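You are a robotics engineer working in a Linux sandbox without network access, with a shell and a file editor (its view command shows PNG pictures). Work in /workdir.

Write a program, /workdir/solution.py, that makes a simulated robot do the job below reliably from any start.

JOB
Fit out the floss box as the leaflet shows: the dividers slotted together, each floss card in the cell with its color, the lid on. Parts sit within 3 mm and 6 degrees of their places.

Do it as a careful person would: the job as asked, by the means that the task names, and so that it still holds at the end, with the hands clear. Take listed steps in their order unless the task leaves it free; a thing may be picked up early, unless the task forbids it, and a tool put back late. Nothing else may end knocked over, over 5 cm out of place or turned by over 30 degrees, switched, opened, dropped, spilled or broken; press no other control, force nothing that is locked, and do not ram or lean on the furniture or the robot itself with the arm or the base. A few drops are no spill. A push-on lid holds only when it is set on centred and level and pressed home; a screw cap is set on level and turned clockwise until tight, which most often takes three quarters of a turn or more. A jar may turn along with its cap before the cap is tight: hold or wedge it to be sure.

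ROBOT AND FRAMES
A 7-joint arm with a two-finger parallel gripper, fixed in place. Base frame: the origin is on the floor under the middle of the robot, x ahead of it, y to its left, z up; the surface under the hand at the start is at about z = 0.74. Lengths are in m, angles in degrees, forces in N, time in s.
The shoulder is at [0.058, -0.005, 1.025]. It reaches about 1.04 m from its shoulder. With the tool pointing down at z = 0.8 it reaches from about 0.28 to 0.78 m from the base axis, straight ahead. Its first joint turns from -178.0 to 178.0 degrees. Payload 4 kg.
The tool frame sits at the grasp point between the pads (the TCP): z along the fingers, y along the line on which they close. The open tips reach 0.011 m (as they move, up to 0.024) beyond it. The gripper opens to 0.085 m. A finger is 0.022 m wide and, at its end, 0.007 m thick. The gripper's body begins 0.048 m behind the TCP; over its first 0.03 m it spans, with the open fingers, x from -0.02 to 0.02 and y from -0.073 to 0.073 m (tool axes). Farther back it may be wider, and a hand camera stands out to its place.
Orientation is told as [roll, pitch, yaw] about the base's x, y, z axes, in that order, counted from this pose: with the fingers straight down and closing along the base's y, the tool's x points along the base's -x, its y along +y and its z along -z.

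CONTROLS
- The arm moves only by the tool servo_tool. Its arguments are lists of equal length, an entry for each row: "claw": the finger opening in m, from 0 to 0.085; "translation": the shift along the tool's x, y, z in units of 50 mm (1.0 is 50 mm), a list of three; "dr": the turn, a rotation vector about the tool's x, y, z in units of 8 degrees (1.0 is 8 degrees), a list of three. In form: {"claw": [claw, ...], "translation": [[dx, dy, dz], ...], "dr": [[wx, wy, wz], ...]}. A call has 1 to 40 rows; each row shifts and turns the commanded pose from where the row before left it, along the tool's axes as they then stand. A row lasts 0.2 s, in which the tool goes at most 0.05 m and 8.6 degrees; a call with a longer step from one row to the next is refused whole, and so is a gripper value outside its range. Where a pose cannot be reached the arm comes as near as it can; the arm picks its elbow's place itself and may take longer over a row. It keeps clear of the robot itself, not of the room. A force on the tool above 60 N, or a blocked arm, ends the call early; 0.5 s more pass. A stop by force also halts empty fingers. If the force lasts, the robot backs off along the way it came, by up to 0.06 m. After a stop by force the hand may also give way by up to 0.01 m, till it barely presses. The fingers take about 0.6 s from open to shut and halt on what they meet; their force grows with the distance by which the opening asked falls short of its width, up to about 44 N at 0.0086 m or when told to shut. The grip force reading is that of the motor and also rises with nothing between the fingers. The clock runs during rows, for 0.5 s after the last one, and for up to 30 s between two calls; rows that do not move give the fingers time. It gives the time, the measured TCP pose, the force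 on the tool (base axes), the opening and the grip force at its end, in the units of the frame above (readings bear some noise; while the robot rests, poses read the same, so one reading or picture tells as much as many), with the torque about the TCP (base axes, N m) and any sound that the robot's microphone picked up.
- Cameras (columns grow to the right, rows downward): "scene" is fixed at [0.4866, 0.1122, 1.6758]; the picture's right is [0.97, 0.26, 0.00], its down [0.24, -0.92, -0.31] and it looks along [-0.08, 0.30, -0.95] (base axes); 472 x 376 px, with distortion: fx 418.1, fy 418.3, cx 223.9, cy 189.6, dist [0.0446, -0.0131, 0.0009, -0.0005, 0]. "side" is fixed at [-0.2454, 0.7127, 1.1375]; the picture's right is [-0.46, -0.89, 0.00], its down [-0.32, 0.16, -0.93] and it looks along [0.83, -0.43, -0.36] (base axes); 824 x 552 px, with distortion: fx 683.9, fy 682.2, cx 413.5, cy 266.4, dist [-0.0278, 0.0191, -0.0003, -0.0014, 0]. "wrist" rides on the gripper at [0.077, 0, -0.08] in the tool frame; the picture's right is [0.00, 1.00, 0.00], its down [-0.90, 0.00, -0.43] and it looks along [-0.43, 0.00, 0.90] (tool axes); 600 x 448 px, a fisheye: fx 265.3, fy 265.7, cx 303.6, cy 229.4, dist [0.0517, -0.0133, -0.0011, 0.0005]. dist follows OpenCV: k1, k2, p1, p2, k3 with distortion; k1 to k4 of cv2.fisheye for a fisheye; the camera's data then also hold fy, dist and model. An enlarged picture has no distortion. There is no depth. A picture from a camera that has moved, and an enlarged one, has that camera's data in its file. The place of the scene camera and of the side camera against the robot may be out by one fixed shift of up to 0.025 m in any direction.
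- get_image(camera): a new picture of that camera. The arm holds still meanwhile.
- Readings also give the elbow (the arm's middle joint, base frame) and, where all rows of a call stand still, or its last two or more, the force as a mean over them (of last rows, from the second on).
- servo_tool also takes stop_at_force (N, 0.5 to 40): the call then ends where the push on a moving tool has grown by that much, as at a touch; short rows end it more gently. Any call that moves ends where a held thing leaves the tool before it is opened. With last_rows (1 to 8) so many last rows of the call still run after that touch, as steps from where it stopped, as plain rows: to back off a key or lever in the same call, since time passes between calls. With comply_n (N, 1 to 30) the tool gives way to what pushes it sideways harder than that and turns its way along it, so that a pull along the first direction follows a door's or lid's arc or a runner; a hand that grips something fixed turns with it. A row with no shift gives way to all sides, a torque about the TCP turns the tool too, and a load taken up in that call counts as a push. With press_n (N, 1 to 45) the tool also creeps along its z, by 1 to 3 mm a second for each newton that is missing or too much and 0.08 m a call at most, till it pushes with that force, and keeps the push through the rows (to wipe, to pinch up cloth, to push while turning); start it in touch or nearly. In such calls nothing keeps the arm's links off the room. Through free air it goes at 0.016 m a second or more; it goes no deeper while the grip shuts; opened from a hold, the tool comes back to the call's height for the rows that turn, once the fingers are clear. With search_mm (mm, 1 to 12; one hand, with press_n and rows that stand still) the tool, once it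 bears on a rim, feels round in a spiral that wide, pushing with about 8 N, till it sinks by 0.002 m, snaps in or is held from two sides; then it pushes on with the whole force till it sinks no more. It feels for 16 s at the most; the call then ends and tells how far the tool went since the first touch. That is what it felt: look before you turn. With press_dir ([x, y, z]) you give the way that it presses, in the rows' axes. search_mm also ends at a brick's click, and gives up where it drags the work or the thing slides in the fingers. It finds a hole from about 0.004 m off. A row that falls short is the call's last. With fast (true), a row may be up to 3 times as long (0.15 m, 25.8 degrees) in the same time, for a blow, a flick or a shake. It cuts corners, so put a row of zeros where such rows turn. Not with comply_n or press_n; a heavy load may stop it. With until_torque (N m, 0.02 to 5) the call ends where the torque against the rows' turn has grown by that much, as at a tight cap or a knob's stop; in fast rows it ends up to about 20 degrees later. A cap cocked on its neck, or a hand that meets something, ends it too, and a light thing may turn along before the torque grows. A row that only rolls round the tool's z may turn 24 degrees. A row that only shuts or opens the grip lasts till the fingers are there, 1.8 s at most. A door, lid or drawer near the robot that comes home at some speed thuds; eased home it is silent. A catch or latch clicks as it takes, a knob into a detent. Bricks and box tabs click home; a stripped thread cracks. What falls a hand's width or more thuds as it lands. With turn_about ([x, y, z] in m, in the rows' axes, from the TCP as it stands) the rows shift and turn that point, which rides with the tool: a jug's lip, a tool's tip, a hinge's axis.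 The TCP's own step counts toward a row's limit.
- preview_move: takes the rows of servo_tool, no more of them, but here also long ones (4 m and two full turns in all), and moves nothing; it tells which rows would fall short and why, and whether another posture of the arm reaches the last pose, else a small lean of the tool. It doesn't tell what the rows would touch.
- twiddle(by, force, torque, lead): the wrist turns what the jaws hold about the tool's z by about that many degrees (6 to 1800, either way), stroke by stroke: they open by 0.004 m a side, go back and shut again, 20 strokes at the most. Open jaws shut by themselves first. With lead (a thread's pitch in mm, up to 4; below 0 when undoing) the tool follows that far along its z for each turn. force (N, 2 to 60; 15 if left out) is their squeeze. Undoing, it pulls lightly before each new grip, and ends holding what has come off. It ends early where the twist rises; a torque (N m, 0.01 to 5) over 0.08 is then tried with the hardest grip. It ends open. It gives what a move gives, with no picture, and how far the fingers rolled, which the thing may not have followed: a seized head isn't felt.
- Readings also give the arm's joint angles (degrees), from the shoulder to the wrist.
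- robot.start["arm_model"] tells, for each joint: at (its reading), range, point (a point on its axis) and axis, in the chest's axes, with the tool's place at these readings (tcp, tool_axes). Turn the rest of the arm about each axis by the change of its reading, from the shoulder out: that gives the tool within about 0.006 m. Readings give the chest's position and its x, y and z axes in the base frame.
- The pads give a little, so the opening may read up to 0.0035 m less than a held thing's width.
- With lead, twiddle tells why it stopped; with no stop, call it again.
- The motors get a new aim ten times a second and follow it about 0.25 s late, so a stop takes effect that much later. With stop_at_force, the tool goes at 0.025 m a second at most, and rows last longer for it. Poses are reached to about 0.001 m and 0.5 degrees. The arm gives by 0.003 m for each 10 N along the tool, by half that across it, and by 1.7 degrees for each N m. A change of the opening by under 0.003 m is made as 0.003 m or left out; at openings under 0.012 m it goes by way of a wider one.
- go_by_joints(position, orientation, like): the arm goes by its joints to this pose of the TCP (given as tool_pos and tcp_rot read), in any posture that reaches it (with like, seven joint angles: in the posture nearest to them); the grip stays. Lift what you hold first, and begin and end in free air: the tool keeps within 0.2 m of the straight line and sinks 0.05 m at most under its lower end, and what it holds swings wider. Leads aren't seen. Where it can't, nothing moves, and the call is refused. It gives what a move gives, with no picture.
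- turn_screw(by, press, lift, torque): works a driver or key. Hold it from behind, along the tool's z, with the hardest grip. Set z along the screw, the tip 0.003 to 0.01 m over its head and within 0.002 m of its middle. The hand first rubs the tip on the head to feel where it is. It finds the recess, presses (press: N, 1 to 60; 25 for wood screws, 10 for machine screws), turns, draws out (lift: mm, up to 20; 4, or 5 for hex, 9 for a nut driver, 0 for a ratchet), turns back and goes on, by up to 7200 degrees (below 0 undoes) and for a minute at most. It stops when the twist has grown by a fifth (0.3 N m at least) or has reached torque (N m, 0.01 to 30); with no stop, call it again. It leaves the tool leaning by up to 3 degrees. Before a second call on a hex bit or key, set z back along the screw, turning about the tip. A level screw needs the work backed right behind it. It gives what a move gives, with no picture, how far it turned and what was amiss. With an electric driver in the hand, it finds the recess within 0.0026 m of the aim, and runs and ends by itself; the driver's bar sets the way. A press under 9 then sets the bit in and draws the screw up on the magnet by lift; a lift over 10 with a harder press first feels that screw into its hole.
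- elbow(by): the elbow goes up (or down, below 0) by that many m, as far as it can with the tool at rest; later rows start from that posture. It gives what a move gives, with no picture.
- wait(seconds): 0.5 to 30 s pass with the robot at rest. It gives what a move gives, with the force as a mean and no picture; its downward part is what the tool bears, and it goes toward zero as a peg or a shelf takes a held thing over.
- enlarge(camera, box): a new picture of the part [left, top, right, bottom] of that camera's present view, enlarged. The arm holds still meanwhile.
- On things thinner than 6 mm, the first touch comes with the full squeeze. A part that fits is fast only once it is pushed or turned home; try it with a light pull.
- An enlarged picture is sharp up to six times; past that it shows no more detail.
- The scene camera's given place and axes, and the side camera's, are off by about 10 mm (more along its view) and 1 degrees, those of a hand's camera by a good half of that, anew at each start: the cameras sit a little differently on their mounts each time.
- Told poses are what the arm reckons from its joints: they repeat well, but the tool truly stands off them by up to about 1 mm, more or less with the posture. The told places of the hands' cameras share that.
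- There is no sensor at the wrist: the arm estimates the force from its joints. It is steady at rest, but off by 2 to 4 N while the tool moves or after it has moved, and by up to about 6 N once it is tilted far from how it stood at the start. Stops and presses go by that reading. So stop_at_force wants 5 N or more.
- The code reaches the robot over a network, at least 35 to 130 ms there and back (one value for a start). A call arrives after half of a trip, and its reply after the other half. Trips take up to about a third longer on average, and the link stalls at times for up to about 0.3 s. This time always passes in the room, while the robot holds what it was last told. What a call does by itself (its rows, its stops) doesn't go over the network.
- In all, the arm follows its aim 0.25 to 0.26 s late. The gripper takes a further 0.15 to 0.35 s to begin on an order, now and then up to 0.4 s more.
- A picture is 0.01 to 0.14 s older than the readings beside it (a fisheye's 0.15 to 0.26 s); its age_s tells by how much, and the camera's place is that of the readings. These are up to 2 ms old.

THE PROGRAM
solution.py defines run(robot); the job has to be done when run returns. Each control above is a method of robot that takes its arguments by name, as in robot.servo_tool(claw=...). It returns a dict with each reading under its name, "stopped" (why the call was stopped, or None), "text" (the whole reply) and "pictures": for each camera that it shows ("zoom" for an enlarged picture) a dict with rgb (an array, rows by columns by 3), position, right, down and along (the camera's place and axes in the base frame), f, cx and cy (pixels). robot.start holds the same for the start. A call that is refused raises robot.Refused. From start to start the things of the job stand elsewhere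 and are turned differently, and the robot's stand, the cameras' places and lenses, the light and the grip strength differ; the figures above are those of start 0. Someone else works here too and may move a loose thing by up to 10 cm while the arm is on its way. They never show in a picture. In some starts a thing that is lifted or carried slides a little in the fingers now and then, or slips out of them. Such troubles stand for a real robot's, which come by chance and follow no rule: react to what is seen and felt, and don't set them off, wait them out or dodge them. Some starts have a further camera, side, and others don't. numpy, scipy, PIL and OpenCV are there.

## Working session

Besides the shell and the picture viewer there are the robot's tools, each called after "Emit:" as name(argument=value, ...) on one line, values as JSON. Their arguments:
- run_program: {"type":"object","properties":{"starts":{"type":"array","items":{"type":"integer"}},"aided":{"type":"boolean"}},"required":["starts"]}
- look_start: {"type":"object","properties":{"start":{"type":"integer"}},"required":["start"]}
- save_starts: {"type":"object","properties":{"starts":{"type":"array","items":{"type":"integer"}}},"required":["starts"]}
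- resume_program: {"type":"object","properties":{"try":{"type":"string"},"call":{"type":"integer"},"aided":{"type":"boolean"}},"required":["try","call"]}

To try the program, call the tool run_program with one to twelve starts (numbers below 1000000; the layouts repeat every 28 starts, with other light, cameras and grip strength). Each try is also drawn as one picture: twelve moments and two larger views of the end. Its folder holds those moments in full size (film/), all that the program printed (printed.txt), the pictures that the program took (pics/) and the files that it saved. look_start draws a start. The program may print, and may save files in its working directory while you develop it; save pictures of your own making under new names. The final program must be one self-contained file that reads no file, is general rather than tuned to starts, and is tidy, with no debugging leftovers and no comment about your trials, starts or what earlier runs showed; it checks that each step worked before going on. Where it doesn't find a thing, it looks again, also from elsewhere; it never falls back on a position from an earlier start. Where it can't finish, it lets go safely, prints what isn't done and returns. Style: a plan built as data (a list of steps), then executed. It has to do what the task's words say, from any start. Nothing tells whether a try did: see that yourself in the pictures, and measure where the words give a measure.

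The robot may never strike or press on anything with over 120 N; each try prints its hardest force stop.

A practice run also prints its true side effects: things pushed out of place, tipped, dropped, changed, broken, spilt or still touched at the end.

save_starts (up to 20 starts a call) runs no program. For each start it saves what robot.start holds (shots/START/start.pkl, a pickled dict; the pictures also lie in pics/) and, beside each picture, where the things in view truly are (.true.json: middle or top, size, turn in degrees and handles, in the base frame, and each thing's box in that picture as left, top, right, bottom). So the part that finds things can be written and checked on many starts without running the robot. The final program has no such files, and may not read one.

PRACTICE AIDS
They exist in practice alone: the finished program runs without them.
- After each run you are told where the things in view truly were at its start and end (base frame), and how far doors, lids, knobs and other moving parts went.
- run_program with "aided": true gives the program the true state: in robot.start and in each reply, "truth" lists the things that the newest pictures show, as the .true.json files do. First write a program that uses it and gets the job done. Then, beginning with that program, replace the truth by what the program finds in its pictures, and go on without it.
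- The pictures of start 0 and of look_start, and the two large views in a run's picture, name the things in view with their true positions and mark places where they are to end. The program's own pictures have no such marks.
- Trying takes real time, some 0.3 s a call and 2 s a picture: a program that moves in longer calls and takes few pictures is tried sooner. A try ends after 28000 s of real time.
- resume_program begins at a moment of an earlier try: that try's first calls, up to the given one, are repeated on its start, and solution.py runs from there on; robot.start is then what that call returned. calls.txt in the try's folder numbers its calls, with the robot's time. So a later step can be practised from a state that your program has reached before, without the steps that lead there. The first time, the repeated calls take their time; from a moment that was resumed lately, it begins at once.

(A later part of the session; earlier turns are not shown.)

```bash
cd /workdir; cat src/d_bench.py; cat dev/tail.py dev/drop.py dev/x8.py dev/br.sh dev/ed.py
```

```text
# ---------------------------------------------------------------- what stands on the table

class Thing:
    def __init__(self, name, shape, frame, colours=()):
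        self.name, self.shape, self.pose, self.colours = name, shape, frame, colours
        self.seat, self.astray, self.missed, self.pushed = None, False, 0, 0

    @property
    def middle(self):
        return carry(self.pose, self.shape.middle[None])[0]


def points_of(things, near, radius):
    """Points on the things' surfaces, within a level distance of a place."""
    clouds = [carry(thing.pose, thing.shape.skin) for thing in things
              if norm((thing.middle - near)[:2]) < radius + norm(thing.shape.high - thing.shape.middle)]
    points = np.vstack(clouds + [np.zeros((0, 3))])
    return points[norm(points[:, :2] - near[:2], axis=1) < radius]


def slab(name, frame, halves):
    return Thing(name, Shape([block(*halves, (-5, 0))]), frame)


class Bench:
    """The robot at the table: where things are, and how it gets about and looks at them."""

    def __init__(self, robot):
        self.arm = Arm(robot)
        self.eye = Eye(self.arm)
        self.box = self.lid = self.mat = self.held = self.hold = None
        self.parts, self.rails, self.trays = [], [], []

    def things(self, *without):
        return [thing for thing in self.parts + self.rails + [self.box, self.lid]
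                if thing and thing is not self.held and thing not in without]

    def cloud(self, near, radius, *without):
        return points_of(self.things(*without) + self.trays + [self.mat] * bool(self.mat), near, radius)

    def screens(self, thing, *without):
        """What may stand between the camera and a thing."""
        near = [other for other in self.things(thing, self.lid, *without) if norm(other.middle - thing.middle) < 100]
        if self.held and self.held not in (thing, self.lid):
            self.held.pose = self.arm.tool @ self.hold
            near.append(self.held)
        return [(other.shape, other.pose) for other in near] + [(PADS, self.arm.tool)] * (thing is self.held)

    def in_box(self, thing):
        return (abs(carry(inv(self.box.pose), thing.middle[None])[0]) < (50, 61, 90 if thing is self.lid else 60)).all()

    def set_box(self, frame):
        for thing in self.things(self.box):
            if thing not in self.rails and self.in_box(thing):
                thing.pose = frame @ inv(self.box.pose) @ thing.pose
        self.box.pose = frame

    # ---- moving

    def move(self, *goals, **options):
        """A move that has to arrive, with what is held still in the hand."""
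        stop = self.arm.move(*goals, **options)
        if stop == SHORT:
            stop = self.arm.move(goals[-1], step=5, stop_at_force=8)
        self.check_hold()
        if stop:
            raise Trouble(f"the arm stopped: {stop}")

    def check_hold(self):
        if self.held:
            thing, self.held.pose = self.held, self.arm.tool @ self.hold
            if self.arm.width < 0.7:
                self.held, thing.astray = None, True
                raise Trouble(f"the {thing.name} slipped out")

    def shortfall(self, frame, cloud, gap):
        """How much higher the hand and its load must be to pass over everything with a gap."""
        load = [(hand_shape(self.arm.width), frame)] + ([(self.held.shape, frame @ self.hold)] if self.held else [])
        corners = np.vstack([carry(place, shape.corners) for shape, place in load])
        cloud = cloud[cloud[:, 2] > corners[:, 2].min() - gap]
        if not len(cloud):
            return 0.0
        near = cdist(corners[:, :2], cloud[:, :2]) < 24
        return max(0.0, (cloud[:, 2] + gap - corners[:, 2:])[near].max(initial=0))

    def travel(self, goal, gap=8.0, claw=None):
        """Straight up as far as needed, across, and straight down."""
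        if self.arm.wound_up() and not self.held:
            self.arm.move(raised(self.arm.aim, max(0, TABLE + 280 - self.arm.aim[2, 3])))
            self.arm.unwind(np.r_[500 * goal[:2, 3] / norm(goal[:2, 3]), TABLE + 280])
        ends = [self.arm.aim, goal]
        cloud = self.cloud((ends[0] + goal)[:3, 3] / 2, norm((ends[0] - goal)[:2, 3]) / 2 + 160)[::3]
        ends = [raised(end, self.shortfall(end, cloud, gap)) for end in ends]
        way = self.arm.between(*ends, 15)
        tops = [frame[2, 3] + lack for frame in way for lack in [self.shortfall(frame, cloud, gap)] if lack > 0.5]
        ends = [raised(end, max([0] + [top - end[2, 3] for top in tops])) for end in ends]
        lift = [ends[0]] * 2 if ends[0][2, 3] > self.arm.aim[2, 3] + 0.5 else []
        if lift and claw is not None:
            self.move(*lift, step=20, rest=0)
            lift = []
        self.move(*lift, *[ends[1]] * (2 if ends[1][2, 3] > goal[2, 3] + 0.5 else 0), goal, claw=claw)

    # ---- looking

    def look(self, at, radius, distance, stands):
        """Pictures of a place from each of the stands; wide ones if no radius is given."""
        views = []
        for stand in stands:
            self.travel(self.eye.stand(at, distance, **stand), gap=15, claw=None if self.held else 85)
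            views.append(self.eye.zoom(at, radius) if radius else self.eye.wide())
        return views

    def refit(self, thing, views, spread, least, **options):
        """Fit a thing near where it is thought to be; tells whether it is there."""
        frame, quality = fit(thing.shape, thing.pose, views, spread, self.screens(thing), **options)
        if quality >= least and thing is self.box:
            self.set_box(level(*frame[:3, 3], yaw_of(frame)))
        elif quality >= least:
            thing.pose = frame
        return quality >= least

    def box_spots(self):
        """Places to look for the box: where the first pictures show its mat, then all round."""
        views = [View(picture) for picture in self.arm.robot.start["pictures"].values()]
        spots = apart([blob([view], np.array([400, 0, TABLE]), 800, 5, MAT_COLOUR, 100) for view in views], 150)
        return ([frame[:3, 3] for _, frame in spots] +
                [level(0, 0, 0, bearing)[:3, :3] @ (580, 0, TABLE) for bearing in (0, 30, 60, -30, -60, 90, -90)])

    def find_empty_box(self):
        for spot in ([self.box.pose[:3, 3]] if self.box else []) + self.box_spots():
            view, = self.look(spot, None, 380, [dict(ahead=16)])
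            score, frame = box_guesses(view, np.r_[spot[:2], TABLE + 8], 220)[0]
            if score > 0.55:
                self.box = Thing("box", BOX, frame)
                return
        raise Trouble("the box is not to be seen")

    def feel_floor(self):
        """The empty box's pose with its height as the fingertips feel it; None if they meet it elsewhere."""
        tool = level(*self.box.pose[:3, 3], self.arm.easy_yaw(self.box.middle)) @ DOWN @ pose((0, 0, -tip_of(0)))
        self.travel(raised(tool, 35), claw=0)
        for height, step in ((7, 5), (-8, 1)):
            if self.arm.move(raised(tool, height), step=step, stop_at_force=7, rest=1):
                break
        rise = self.arm.tool[2, 3] - tool[2, 3]
        self.arm.move(raised(tool, 35), step=15, rest=0)
        return raised(self.box.pose, rise) if abs(rise) < 6 else None

    def measure_box(self, tried):
        """Look at the box from four sides and feel its floor, which also tells how the camera sits on the hand."""
        self.find_empty_box()
        views = self.look(self.box.middle, 85, 190, [dict(lean=0, turn=turn) for turn in (0, -75, 75)] + [{}])
        rough = [fit(BOX, box_guesses(view, self.box.pose[:3, 3], 90)[0][1], [view], (5, 5, 20, 0, 0, 5),
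                     rounds=5, tries=1200)[0] for view in views]
        fine = [fit(BOX_FLOOR, frame, [view], (2, 2, 3, 2, 2, 1)) for frame, view in zip(rough, views)]
        found = [edges_found(BOX_FLOOR, frame, view, 1.5) for (frame, _), view in zip(fine, views)]
        _, self.box.pose, misfit = solve_mount(self.eye.mount, rough[0], views, found)
        if misfit > 1.2 or min(quality for _, quality in fine) < 0.5:
            raise Trouble("the views of the box do not agree")
        touched = self.feel_floor()
        if touched is None:
            raise Trouble("the box's floor is not where it was seen")
        self.eye.mount, self.box.pose, _ = solve_mount(self.eye.mount, touched, views, found, felt=30)
        return True

    def find_trays(self, stand):
        felt = self.box.pose[:3, 3] + (0, 0, FELT_OVER_FLOOR)
        view, = self.look(felt, None, 400, [dict(ahead=16, **stand)])
        self.trays = [slab("tray", frame, np.add(halves, 3)) for _, frame, halves in tray_guesses(view, felt, 480)[:2]]
        image, places = view.plan(self.box.pose[:3, 3] - (0, 0, MAT_UNDER_FLOOR), 280, 2.0)
        green = cv2.morphologyEx(np.uint8(hues(image) @ hues(MAT_COLOUR) > 0.85), cv2.MORPH_OPEN, np.ones((7, 7)))
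        for tray in self.trays:
            green &= (abs(carry(inv(tray.pose), places)[..., :2]) > tray.shape.high[:2]).any(-1)
        if green.any():
            middle, size, yaw = cv2.minAreaRect(np.float32(places[green > 0][:, :2]))
            self.mat = slab("mat", level(*middle, places[0, 0, 2], yaw), np.divide(size, 2))

    def find_parts(self, swing):
        """Find the strips, the cards and the lid on the trays; tells whether all are there."""
        found = []
        for tray in self.trays:
            views = self.look(tray.middle + (0, 0, 15), 175, 330, [dict(swing=s, lean=15) for s in (-swing, swing)])
            frames = grid(tray.pose, (*(tray.shape.high[:2] - 16), 0), 2.5, [np.eye(4), level(0, 0, 0, 90)])
            dividers = apart(hunt(DIVIDER, frames, views, (3, 3, 1, 0, 0, 3), 8, 12), 30)[:4]
            found.append((sum(quality for quality, _ in dividers), dividers, tray, views, frames))
        (*_, card_tray, card_views, card_frames), (_, dividers, _, views, frames) = sorted(found, key=lambda f: f[0])
        free = cdist(frames[:, :2, 3], [frame[:2, 3] for _, frame in dividers]).min(1) > 30
        combs = apart(hunt(COMB, frames[free], views, (3, 3, 1, 0, 0, 3), 6, 12), 30)[:2]
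        cards = apart(hunt(CARD, card_frames, card_views, (3, 3, 1, 0, 0, 3), 18, 12), 30)
        felt = colour_at(card_frames[::200, :3, 3], card_views)
        costs = [[norm(shade(face_colour(CARD, frame, card_views) / felt * 125) - shade(colour)) - quality
                  for quality, frame in cards] for colour in FLOSS.values()]
        cards = [cards[k] for k in linear_sum_assignment(costs)[1]]
        kit = ([("comb strip", COMB, *guess) for guess in combs] + [("tab divider", DIVIDER, *guess) for guess in dividers] +
               [(f"{colour} card", CARD, *guess) for colour, guess in zip(FLOSS, cards)])
        white = face_colour(COMB, combs[0][1], views)
        self.parts = [Thing(name, shape, frame, [face_colour(shape, frame, card_views if shape is CARD else views), white])
                      for name, shape, quality, frame in kit if quality > 0.5]
        self.rails = [Thing("rails", RAILS[part.shape], part.pose) for part in self.parts]
        knob = blob(views, frames[:, :3, 3].mean(0) + (0, 0, 45), 190, 2, KNOB_COLOUR, 6)[1]
        self.lid = Thing("lid", LID, raised(knob, -45))
        return len(self.parts) == 16

    def find_kit(self, tried):
        stand, swing = (({}, 26), (dict(lean=10, swing=12), 18), (dict(lean=35, swing=-12), 32))[tried % 3]
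        self.find_trays(stand)
        if not self.find_parts(swing):
            raise Trouble("not all parts are to be seen")
        self.find_lid()
        return True

    def find_lid(self):
        """Find the lid by its knob: near where it was, else anywhere on the table."""
        for k, spot in enumerate([self.lid.middle] * 2 + [thing.middle for thing in [self.box] + self.trays]):
            spot, lean = np.r_[spot[:2], self.box.pose[2, 3] + 30], 20 + 4 * k
            views = self.look(spot, 170 if k else 100, 300 if k else 220, [dict(swing=s, lean=lean) for s in (-20, 20)])
            knobs = [blob(views, spot + (0, 0, z), 170 if k else 60, 2, KNOB_COLOUR, 6) for z in range(5, 75, 5)]
            score, knob = max(knobs, key=lambda guess: guess[0])
            if k and score > 0.4:
                views = self.look(knob[:3, 3] - (0, 0, 20), 100, 220, [dict(swing=s, lean=lean) for s in (-20, 20)])
            found = hunt(LID, grid(knob, (4, 4, 6), 2, LID_TURNS) @ level(0, 0, -44), views, (3, 3, 4, 3, 3, 3), 1, 10)
            if score > 0.4 and (found[0][0] < 0.45 or self.lid.astray):
                found += hunt(LID, grid(knob, (3, 3, 6), 3, LID_TILTS) @ level(0, 0, -44), views, (3, 3, 4, 5, 5, 4), 4, 4)
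            quality, frame = apart(found, 0)[0]
            if score > 0.4 and quality > 0.42:
                self.lid.pose = level(*frame[:3, 3], yaw_of(frame)) if tilt_of(frame) < 2 else frame
                self.lid.astray = False
                return
        raise Trouble("the lid is not to be seen")

    def check_box(self, view):
        """Correct the box's pose from a picture; where it has been moved, find it again. Tells if it was there."""
        if self.refit(self.box, [view], (4, 4, 0, 0, 0, 3), 0.42 if self.in_box(self.lid) else 0.55):
            return True
        if self.held is self.lid:
            raise Trouble("the box is not to be seen under the lid")
        for lean in (20, 0, 35):
            views = self.look(self.box.middle, 190, 330, [dict(swing=s, lean=lean, ahead=22) for s in (-12, 12)])
            frames = grid(self.box.pose, (120, 120, 0), 4, [level(0, 0, 0, yaw) for yaw in range(-45, 46, 5)])
            quality, frame = hunt(BOX, frames, views, (4, 4, 0, 0, 0, 4), 3, 10)[0]
            if quality > 0.45:
                self.set_box(frame)
                return False
        raise Trouble("the box is not to be seen")

    def by_seat(self, part):
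        """Whether a part is in or over its seat, as far as is known."""
        return part.seat is not None and norm((part.middle - (self.box.pose @ part.seat)[:3, 3])[:2]) < 9

    def read_seat(self, part, view):
        """Find how a part rests in its seat; tells whether it is there."""
        seat = self.box.pose @ part.seat
        if part.shape is CARD:
            scores = flange_contrast(seat @ RESTS, view, self.box.pose)
            frame, there = seat @ RESTS[scores.argmax()], scores.max() > (0.22 if self.in_box(self.lid) else 0.36)
        else:
            frame, quality = fit(part.shape, seat, [view], (1.5, 1.5, 2, 6, 2, 2), self.screens(part))
            there = quality > 0.6
        if there:
            part.pose, part.astray = frame, False
        return there

    def glance(self, shape, frame):
        """A picture from over an upright part, along its length."""
        middle = carry(frame, shape.middle[None])[0]
        turn = wrap(yaw_of(frame) - self.arm.easy_yaw(middle), period=180)
        radius = 80 if norm(middle - self.box.middle) < 70 else 30 + shape.high[0] / 2
        return self.look(middle, radius, 170, [dict(lean=0, turn=turn, ahead=2)])[0]
< truncated lines 271-278 >
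...ther) and norm(other.seat - part.seat) < 20:
                self.read_seat(other, view)
        return self.read_seat(part, view)

    def ground_under(self, points):
        heights = np.full(len(points), self.box.pose[2, 3] - TABLE_UNDER_FLOOR)
        for ground in [self.mat] * bool(self.mat) + self.trays:
            heights[(abs(carry(inv(ground.pose), points)[:, :2]) < ground.shape.high[:2]).all(1)] = ground.pose[2, 3]
        return heights

    def can_rest(self, thing, cloud):
        """Whether a thing could lie like that: not sunk into the ground or the box, and borne round its middle."""
        skin = carry(thing.pose, thing.shape.skin)
        gaps = skin[:, 2] - self.ground_under(skin)
        borne = np.float32(skin[np.minimum(gaps, KDTree(cloud).query(skin, distance_upper_bound=4)[0]) < 3, :2])
        return (np.percentile(gaps, 2) > -2.5 and BOX.room(self.box.pose, skin) > -2.4 and len(borne) > 2 and
                cv2.pointPolygonTest(cv2.convexHull(borne), thing.middle[:2], True) > -4)

    def search(self, part, spot, turn):
        """Look for a part round a spot, however it lies there: (how sure it is, pose). Over 1 is sure."""
        floor = np.r_[spot[:2], self.box.pose[2, 3] - TABLE_UNDER_FLOOR]
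        stands = [dict(lean=13 + 29 * np.cos(a), swing=29 * np.sin(a)) for a in np.radians(turn + np.array([120, 0, 240]))]
        views = self.look(floor + (0, 0, 25), 115, 250, stands)
        if norm(self.box.middle - floor) < 110:
            self.refit(self.box, views, (4, 4, 0, 0, 0, 3), 0.5)
        known = [thing for thing in self.things(part, self.lid) if norm(thing.middle - floor) < 210]
        cloud, bearers = self.cloud(floor, 210, part, self.lid), self.cloud(floor, 210, part)
        views = [without_edges(view, known, cloud) for view in views]

        def judged(seed):
            guess = Thing(part.name, part.shape, seed)
            others = self.screens(guess, part)
            guess.pose, _ = fit(part.shape, seed, views, (3, 3, 3, 10, 6, 6), others)
            edges, paint = support(part, guess.pose, views, others, cloud)
            sure = (edges + 0.3 * paint) / (0.47 if self.in_box(guess) else 0.6)
            return sure * (paint > 0.3 and self.can_rest(guess, bearers)), guess.pose

        guesses = [judged(part.pose)]
        if guesses[0][0] < 1.1:
            guesses += [judged(seed) for _, seed in unlike(part.shape, scan(part, views, floor, cloud), 20)]
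        return apart(guesses, 0)[0]

    def locate(self, part):
        """Bring a part's pose up to date."""
        if self.by_seat(part):
            if self.look_in_box(part):
                return
        elif not part.astray and abs(part.pose[2, 2]) > 0.93:
            if self.refit(part, [self.glance(part.shape, part.pose)], (3, 3, 0.3, 8, 0.3, 3), 0.55):
                return
        part.astray, guesses = True, []
        round_about = [part.middle + level(0, 0, 0, bearing)[:3, 0] * 110 for bearing in range(0, 360, 60)]
        for k, spot in enumerate([part.middle] * 2 + round_about):
            guesses.append(self.search(part, spot, 50 * (k % 2)))
            if guesses[-1][0] > 1:
                break
        sure, frame = apart(guesses, 0)[0]
        if sure < 0.75:
            raise Trouble(f"the {part.name} is not to be seen")
        part.pose, part.astray = frame, False


# ================= dev hooks
import pickle, time, traceback
np.set_printoptions(precision=1, suppress=True, linewidth=200)
class Dev: go_on=False; log=None; job=None; n=0; truth=[]; calls=0; t0=time.process_time()
def say(*a): print(*a, file=Dev.log, flush=True)
def P(T): return f"{T[:3,3]} y{yaw_of(T):.1f} t{tilt_of(T):.1f}"
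def state():
    j=Dev.job; f=lambda t:(t.name,t.pose,t.seat)
    return dict(colours=[t.colours for t in j.parts],astray=[t.astray for t in j.parts],mount=j.eye.mount,box=j.box and j.box.pose,lid=j.lid and j.lid.pose,parts=[f(t) for t in j.parts],rails=[t.pose for t in j.rails],
                ground=[(t.name,t.pose,t.shape.high[:2]) for t in j.trays+[j.mat] if t],held=j.parts.index(j.held) if j.held in j.parts else ('lid' if j.held else None),hold=j.hold)
def hook(cls,name,after=None,before=None):
    old=getattr(cls,name)
    def new(self,*a,**k):
        if before: before(self,*a,**k)
        r=old(self,*a,**k)
        if after: after(self,r,*a,**k)
        return r
    setattr(cls,name,new)
def watch(n,r):
    j=Dev.job
    if not (j and j.box): return
    seats=[('c1',0,10),('c2',0,-10)]+[(f'd{k+1}',x,0) for k,x in enumerate((-25.5,-8.5,8.5,25.5))]+[(k[:3] if k!='grey' else 'gry',*v) for k,v in CELLS.items()]
    b=[t for t in r['truth'] if t['name']=='floss box']
    if not b: return
    B=level(*np.multiply(b[0]['centre'],1000),yaw_of(j.box.pose)); out=[]; seen=Dev.__dict__.get('seen') or {}
    for s in seats:
        nm='comb strip' if s[0] in('c1','c2') else 'tab divider' if s[0][0]=='d' else 'floss card'
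        c=[(carry(inv(B),np.multiply([t['centre']],1000))[0][:2]-s[1:],t) for t in r['truth'] if t['name']==nm and t['centre'][2]<0.773]
        c=[x for x in c if norm(x[0])<7]
        if c and abs(c[0][1]['tilt']-seen.get(s[0],0))>=2:
            seen[s[0]]=c[0][1]['tilt']; out.append(f"{s[0]} {c[0][0][1 if nm[0]=='c' else 0]:+.1f}/{c[0][1]['tilt']}")
    Dev.seen=seen
    if out: say(f'  TILT c{Dev.calls} {n}',*out)
class Spy:
    def __init__(s,r): s._r=r; s.start=r.start; s.Refused=r.Refused; Dev.truth=r.start.get('truth',[])
    def __getattr__(s,n):
        def f(**k):
            r=getattr(s._r,n)(**k); Dev.calls+=1
            if r.get('truth'): Dev.truth=r['truth']; watch(n,r)
            return r
        return f
def on_view(e,v,*a):
    Dev.n+=1; v.n=Dev.n
    ok,buf=cv2.imencode('.png',v.rgb)
    pickle.dump(dict(png=buf,lens=v.lens,tool=v.tool,width=v.width,state=state(),truth=Dev.truth),open(f'v{Dev.n}.pkl','wb'))
    say(f'  view {Dev.n} call {Dev.calls}')
hook(Eye,'view',on_view)
def on_move(a,r,*g,**k):
    d=a.reading; say(f"    move c{Dev.calls} t{d['time']} {a.tool[:3,3]} {a.split(a.tool)[3:]} e{(a.tool-g[-1])[:3,3] if g else ''} w{a.width:.1f} j{np.round(d['joint angles'][4:]).astype(int)} F{d['wrist_force']}",r or '',d.get('sound') or '')
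hook(Arm,'move',on_move)
def truth_of(t):
    nm='floss card' if 'card' in t.name else 'floss box' if t.name=='box' else t.name
    c=[x for x in Dev.truth if x['name']==nm]
    if not c: return ''
    m=t.middle if t.name!='box' else t.pose[:3,3]+(0,0,9.5)
    x=min(c,key=lambda x:norm(np.multiply(x['centre'],1000)-m)); e=m-np.multiply(x['centre'],1000)
    return f"ERR{e} ty{x.get('yaw')} tt{x.get('tilt')}" if norm(e)<30 else 'ERR none near'
_fit=fit
def fit(*a,**k):
    r=_fit(*a,**k); Dev.last=r; return r
def on_refit(j,r,t,views,spread,*a,**k):
    say(f"  refit {t.name} v{[v.n for v in views]} q{Dev.last[1]:.2f} {r} {P(Dev.last[0])} d{(inv(Dev.before)@Dev.last[0])[:3,3]}{turn_of(inv(Dev.before)@Dev.last[0])}",truth_of(t))
hook(Bench,'refit',on_refit,lambda j,t,*a,**k:setattr(Dev,'before',t.pose))
hook(Bench,'read_seat',lambda j,r,t,v:say(f"  read {t.name} v{v.n} {r} q{Dev.contrast if t.shape is CARD else Dev.last[1]:.2f}",(inv(j.box.pose@t.seat)@t.pose)[:3,3],turn_of(inv(j.box.pose@t.seat)@t.pose),truth_of(t)))
_fc=flange_contrast
def flange_contrast(*a):
    r=_fc(*a); Dev.contrast=r.max(); return r
hook(Arm,'unwind',before=lambda a,at:say(' UNWIND',a.reading['joint angles']))
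hook(Job,'take',before=lambda j,t,g:say(f' take {t.name} w{g.width} lean {180-tilt_of(g.tool):.0f} cost {g.cost:.0f} claw {g.claw} scoop {g.entry is not g.tool}'))
hook(Job,'measure_lid',lambda j,r:say('  lid hold',j.hold[:3,3],turn_of(j.hold@DOWN),f'q{Dev.last[1]:.2f}'))
hook(Job,'settle',lambda j,r,t:say(f' settled {t.name} {r}',np.array(misfit(t,j.box.pose@t.seat))))
if 0: hook(Job,'sits',lambda j,r,t:say(f' sits {t.name} {r}',np.array(misfit(t,j.box.pose@t.seat))))
hook(Bench,'find_lid',lambda j,r:say(' lid',P(j.lid.pose),Dev.last[1]))
hook(Bench,'feel_floor',lambda j,r:say(' felt',j.box.pose[2,3],r is not None and r[2,3]))
hook(Bench,'measure_box',lambda j,r,*a:say(' box',P(j.box.pose),truth_of(j.box),'mount',(inv(j.eye.told)@j.eye.mount)[:3,3],turn_of(inv(j.eye.told)@j.eye.mount)))
hook(Bench,'find_parts',lambda j,r,*a:[say(' part',t.name,P(t.pose),truth_of(t)) for t in j.parts])
def on_search(j,r,t,spot,*a):
    g=sorted(Dev.found,key=lambda g:-g[0][0]-.3*g[0][1]); Dev.found=[]
    say(f' search {t.name} {j.parts.index(t)} v{Dev.n} at {spot[:2]} {r[0]:.2f}',' '.join(f'{e:.2f}/{p:.2f}'+'*'*(f is r[1]) for (e,p),f in g[:4]),P(r[1]),truth_of(Thing(t.name,t.shape,r[1])))
hook(Bench,'search',on_search)
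Dev.found=[]; _sup=support
def support(p,f,*a):
    r=_sup(p,f,*a); Dev.found.append((r,f)); return r
for nm in ('shelves','put_down','push','pry'): hook(Job,nm,before=lambda j,t,*a,nm=nm:say(f' {nm} {t.name} call {Dev.calls}'))
_init=Trouble.__init__
def _tr(s,*a): _init(s,*a); say('TROUBLE',*a)
Trouble.__init__=_tr
hook(Bench,'__init__',before=lambda j,*a:setattr(Dev,'job',j))
def step(title,f):
    def g(j,*a):
        say('=====',title,'call',Dev.calls,f'cpu {time.process_time()-Dev.t0:.0f}'); pickle.dump(state(),open(f's{Dev.calls}.pkl','wb'))
        try: return getattr(j,f.__name__)(*a)
        except Trouble as e:
            say('FAILED',title,e)
            if not Dev.go_on or f.__name__!='fit_in': raise
            [setattr(p,'seat',None) for p in j.parts if p.seat is a[1]]
    return g
_run=run
def run(robot):
    Dev.log=open('log.txt','w'); Dev.n=0; Dev.calls=0
    PLAN[:]=[(s[0],step(s[0],s[1]),*s[2:]) for s in PLAN]
    try: _run(Spy(robot))
    except Exception: say(traceback.format_exc()); print(traceback.format_exc()[-600:])
    say('END',f'cpu {time.process_time()-Dev.t0:.0f}')
SH=lambda n: COMB if 'comb' in n else DIVIDER if 'div' in n else CARD
def resumed(robot,start,file):
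    """A Job as it stood in an earlier run."""
    Dev.log=open('log.txt','w'); Dev.n=0; Dev.calls=0
    spy=Spy(robot); now=spy.start; spy.start=pickle.load(open(f'/workdir/shots/{start}/start.pkl','rb'))
    j=Job(spy); j.arm.reading=now; j.arm.aim=j.arm.tool; j.arm.claw=j.arm.width
    st=pickle.load(open('/workdir/runs/'+file,'rb')); st=st.get('state',st); j.eye.mount=st['mount']
    j.box=Thing('box',BOX,st['box']); j.lid=Thing('lid',LID,st['lid'])
    j.parts=[Thing(n,SH(n),T) for n,T,_ in st['parts']]
    for p,(n,T,seat),H in zip(j.parts,st['parts'],st['rails']): p.seat=seat
    for p,c,a in zip(j.parts,st.get('colours',[]),st.get('astray',[])): p.colours=c; p.astray=a
    j.rails=[Thing('rails',RAILS[p.shape],T) for p,T in zip(j.parts,st['rails'])]
    g=[slab(n,T,h) for n,T,h in st['ground']]; j.trays=[t for t in g if t.name=='tray']; j.mat=([t for t in g if t.name=='mat']+[None])[0]
    return j
# harness: lets go of parts on their way to the box
class Drop: on=False; done=set(); rng=None; which=lambda j,t:True
def _flag(j,t,*a):
    if id(t) not in Drop.done and Drop.which(j,t): Drop.on=True; Drop.done.add(id(t))
hook(Job,'bring',before=_flag)
_move=Arm.move
def move(a,*goals,**k):
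    if not (Drop.on and goals): return _move(a,*goals,**k)
    Drop.on=False
    if Drop.rng is None: Drop.rng=np.random.default_rng(SEED+int(abs(a.robot.start['tool_pos'][0])*1e4))
    sh,tu=a.rows(a.aim,goals,k.get('step',35.0)); n=len(sh); r=int(Drop.rng.integers(1,n)); m=min(n,r+3,40)
    a.reading=a.robot.servo_tool(claw=[0]*r+[(a.width+12)/1000]*(m-r),translation=sh[:m],dr=tu[:m]); a.aim=a.tool
    say(f'  DROP at row {r} of {n} call {Dev.calls}',a.tool[:3,3]); a.claw=0; _move(a,rest=1); return 'dropped'
Arm.move=move
SEED=0
Dev.go_on=True
def run(robot):
    j=resumed(robot,0,'024_start0/s146.pkl'); a=j.arm
    for t in j.trays: t.shape=slab('tray',t.pose,t.shape.high[:2]+3).shape
    red,ora,yel=[[p for p in j.parts if p.name==n+' card'][0] for n in ('red','orange','yellow')]
    def tt(p): return min((x for x in Dev.truth if x['name']=='floss card'),key=lambda x:norm(np.multiply(x['centre'],1000)-p.middle))
    tr=lambda p: tt(p)['tilt']
    try:
        j.locate(yel); j.take(yel,j.choose(yel,top_grasps(CARD,yel.pose))); j.hold=j.hold@pose((0,0,41),(180,0,0)); j.put_down(yel)
        for direction,claw,h in ((90,34,0.9),(0,34,0.9),(90,34,-.3),(0,34,-.3)):
            j.locate(yel)
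            T=min((level(*yel.middle[:2],yel.middle[2]+h,np.degrees(np.arctan2(*yel.pose[1::-1,0]))+direction+t)@DOWN@pose((0,0,-tip_of(24))) for t in (0,180)),key=a.twist)
            j.travel(raised(T,15),claw=claw); j.touch(T); z=a.tool[2,3]; f=a.reading['wrist_force']; w=a.grip(0); z2=a.tool[2,3]
            a.move(raised(T,15),step=3); say('res floss',direction,h,f'dz {z-T[2,3]:.1f} {z2-T[2,3]:.1f} w{w:.1f} {a.width:.1f}',f,tt(yel)['centre'],tr(yel))
            a.move(raised(T,1),step=3,stop_at_force=6); a.grip(36); a.move(raised(T,15),step=5); yel.astray=True
    except Exception: say(traceback.format_exc())
    ora.seat=level(-17,32.5,0,90); j.settle(ora); out={}
    try:
      for k in range(24):
        d,mode=(3.3,2.7,2.1,1.5)[k%4],'7'
        if tr(red)>0 or k==0: j.settle(red)
        if tr(ora)>0 or k%4==0 or again: j.locate(ora)
        g=j.choose(ora,top_grasps(CARD,ora.pose))
        if not g: j.settle(ora); j.locate(ora); g=j.choose(ora,top_grasps(CARD,ora.pose))
        j.take(ora,g)
        seat=j.handy(CARD,j.box.pose@ora.seat,j.hold,0); T=seat@inv(j.hold); u=j.box.pose[:3,0]
        gap=(seat[:3,3]-red.pose[:3,3])@u
        T=pose(u*(16-gap))@T; T[2,3]=748.5+41-d+24
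        j.move(raised(T,3),step=4,rest=1); a.move(T,step=1,stop_at_force=7,rest=2)
        j.held=None; dz=a.tool[2,3]-T[2,3]; gd=j.hold[2,3]
        w1=a.grip(7); r1,o1=tr(red),tr(ora); w2=a.grip(3.4)
        while w2<2: a.grip(7); w2=a.grip(3.8)
        a.move(a.aim@pose((0,0,-8)),step=2,rest=0); ora.pose=T@j.hold; ora.pose[2,3]=seat[2,3]; again=False
        out.setdefault((d,mode),[]).append(f'd{d-dz:.1f} h{gd:.0f} w{w1:.1f},{w2:.1f} R{r1} o{o1}/{tr(ora)} |')
    except Exception: say(traceback.format_exc())
    for h in out: say('res',h,*out[h])
#!/bin/bash
# events of a run: br.sh RUN [from-pattern]
sed -n "/${2:-=====}/,\$p" /workdir/runs/$1/log.txt | awk '/^  view/{next} /^ part /{next} /^    move/{ if ($0 ~ /F\[[^]]*\] +[a-zA-Z]/) {s=$0; sub(/ the commanded pose.*/,"",s); sub(/the force on the tool changed by as much as was asked;/,"touch",s); print substr(s,4,170)}; next} /^  (refit|read)/&&/True/&&!/lid/{next} /^ take/&&/scoop False/&&/lean 0 /{next} /^ settled/{next} /^ sits/&&/False \[ *[0-9][0-9]/{next} {print substr($0,1,165)}'
def sub(f,a,b,n=1):
    f='/workdir/'+f; s=open(f).read(); assert s.count(a)==n,(f,a,s.count(a)); open(f,'w').write(s.replace(a,b))
def between(f,a,b,new):
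    f='/workdir/'+f; s=open(f).read(); assert s.count(a)==1,(a,s.count(a)); i=s.index(a); k=s.index(b,i) if b else len(s); open(f,'w').write(s[:i]+new+s[k:])
A,B,C,D,E,F='src/a_base.py src/b_shapes.py src/c_fit.py src/d_bench.py src/e_job.py src/f_plan.py'.split()
```

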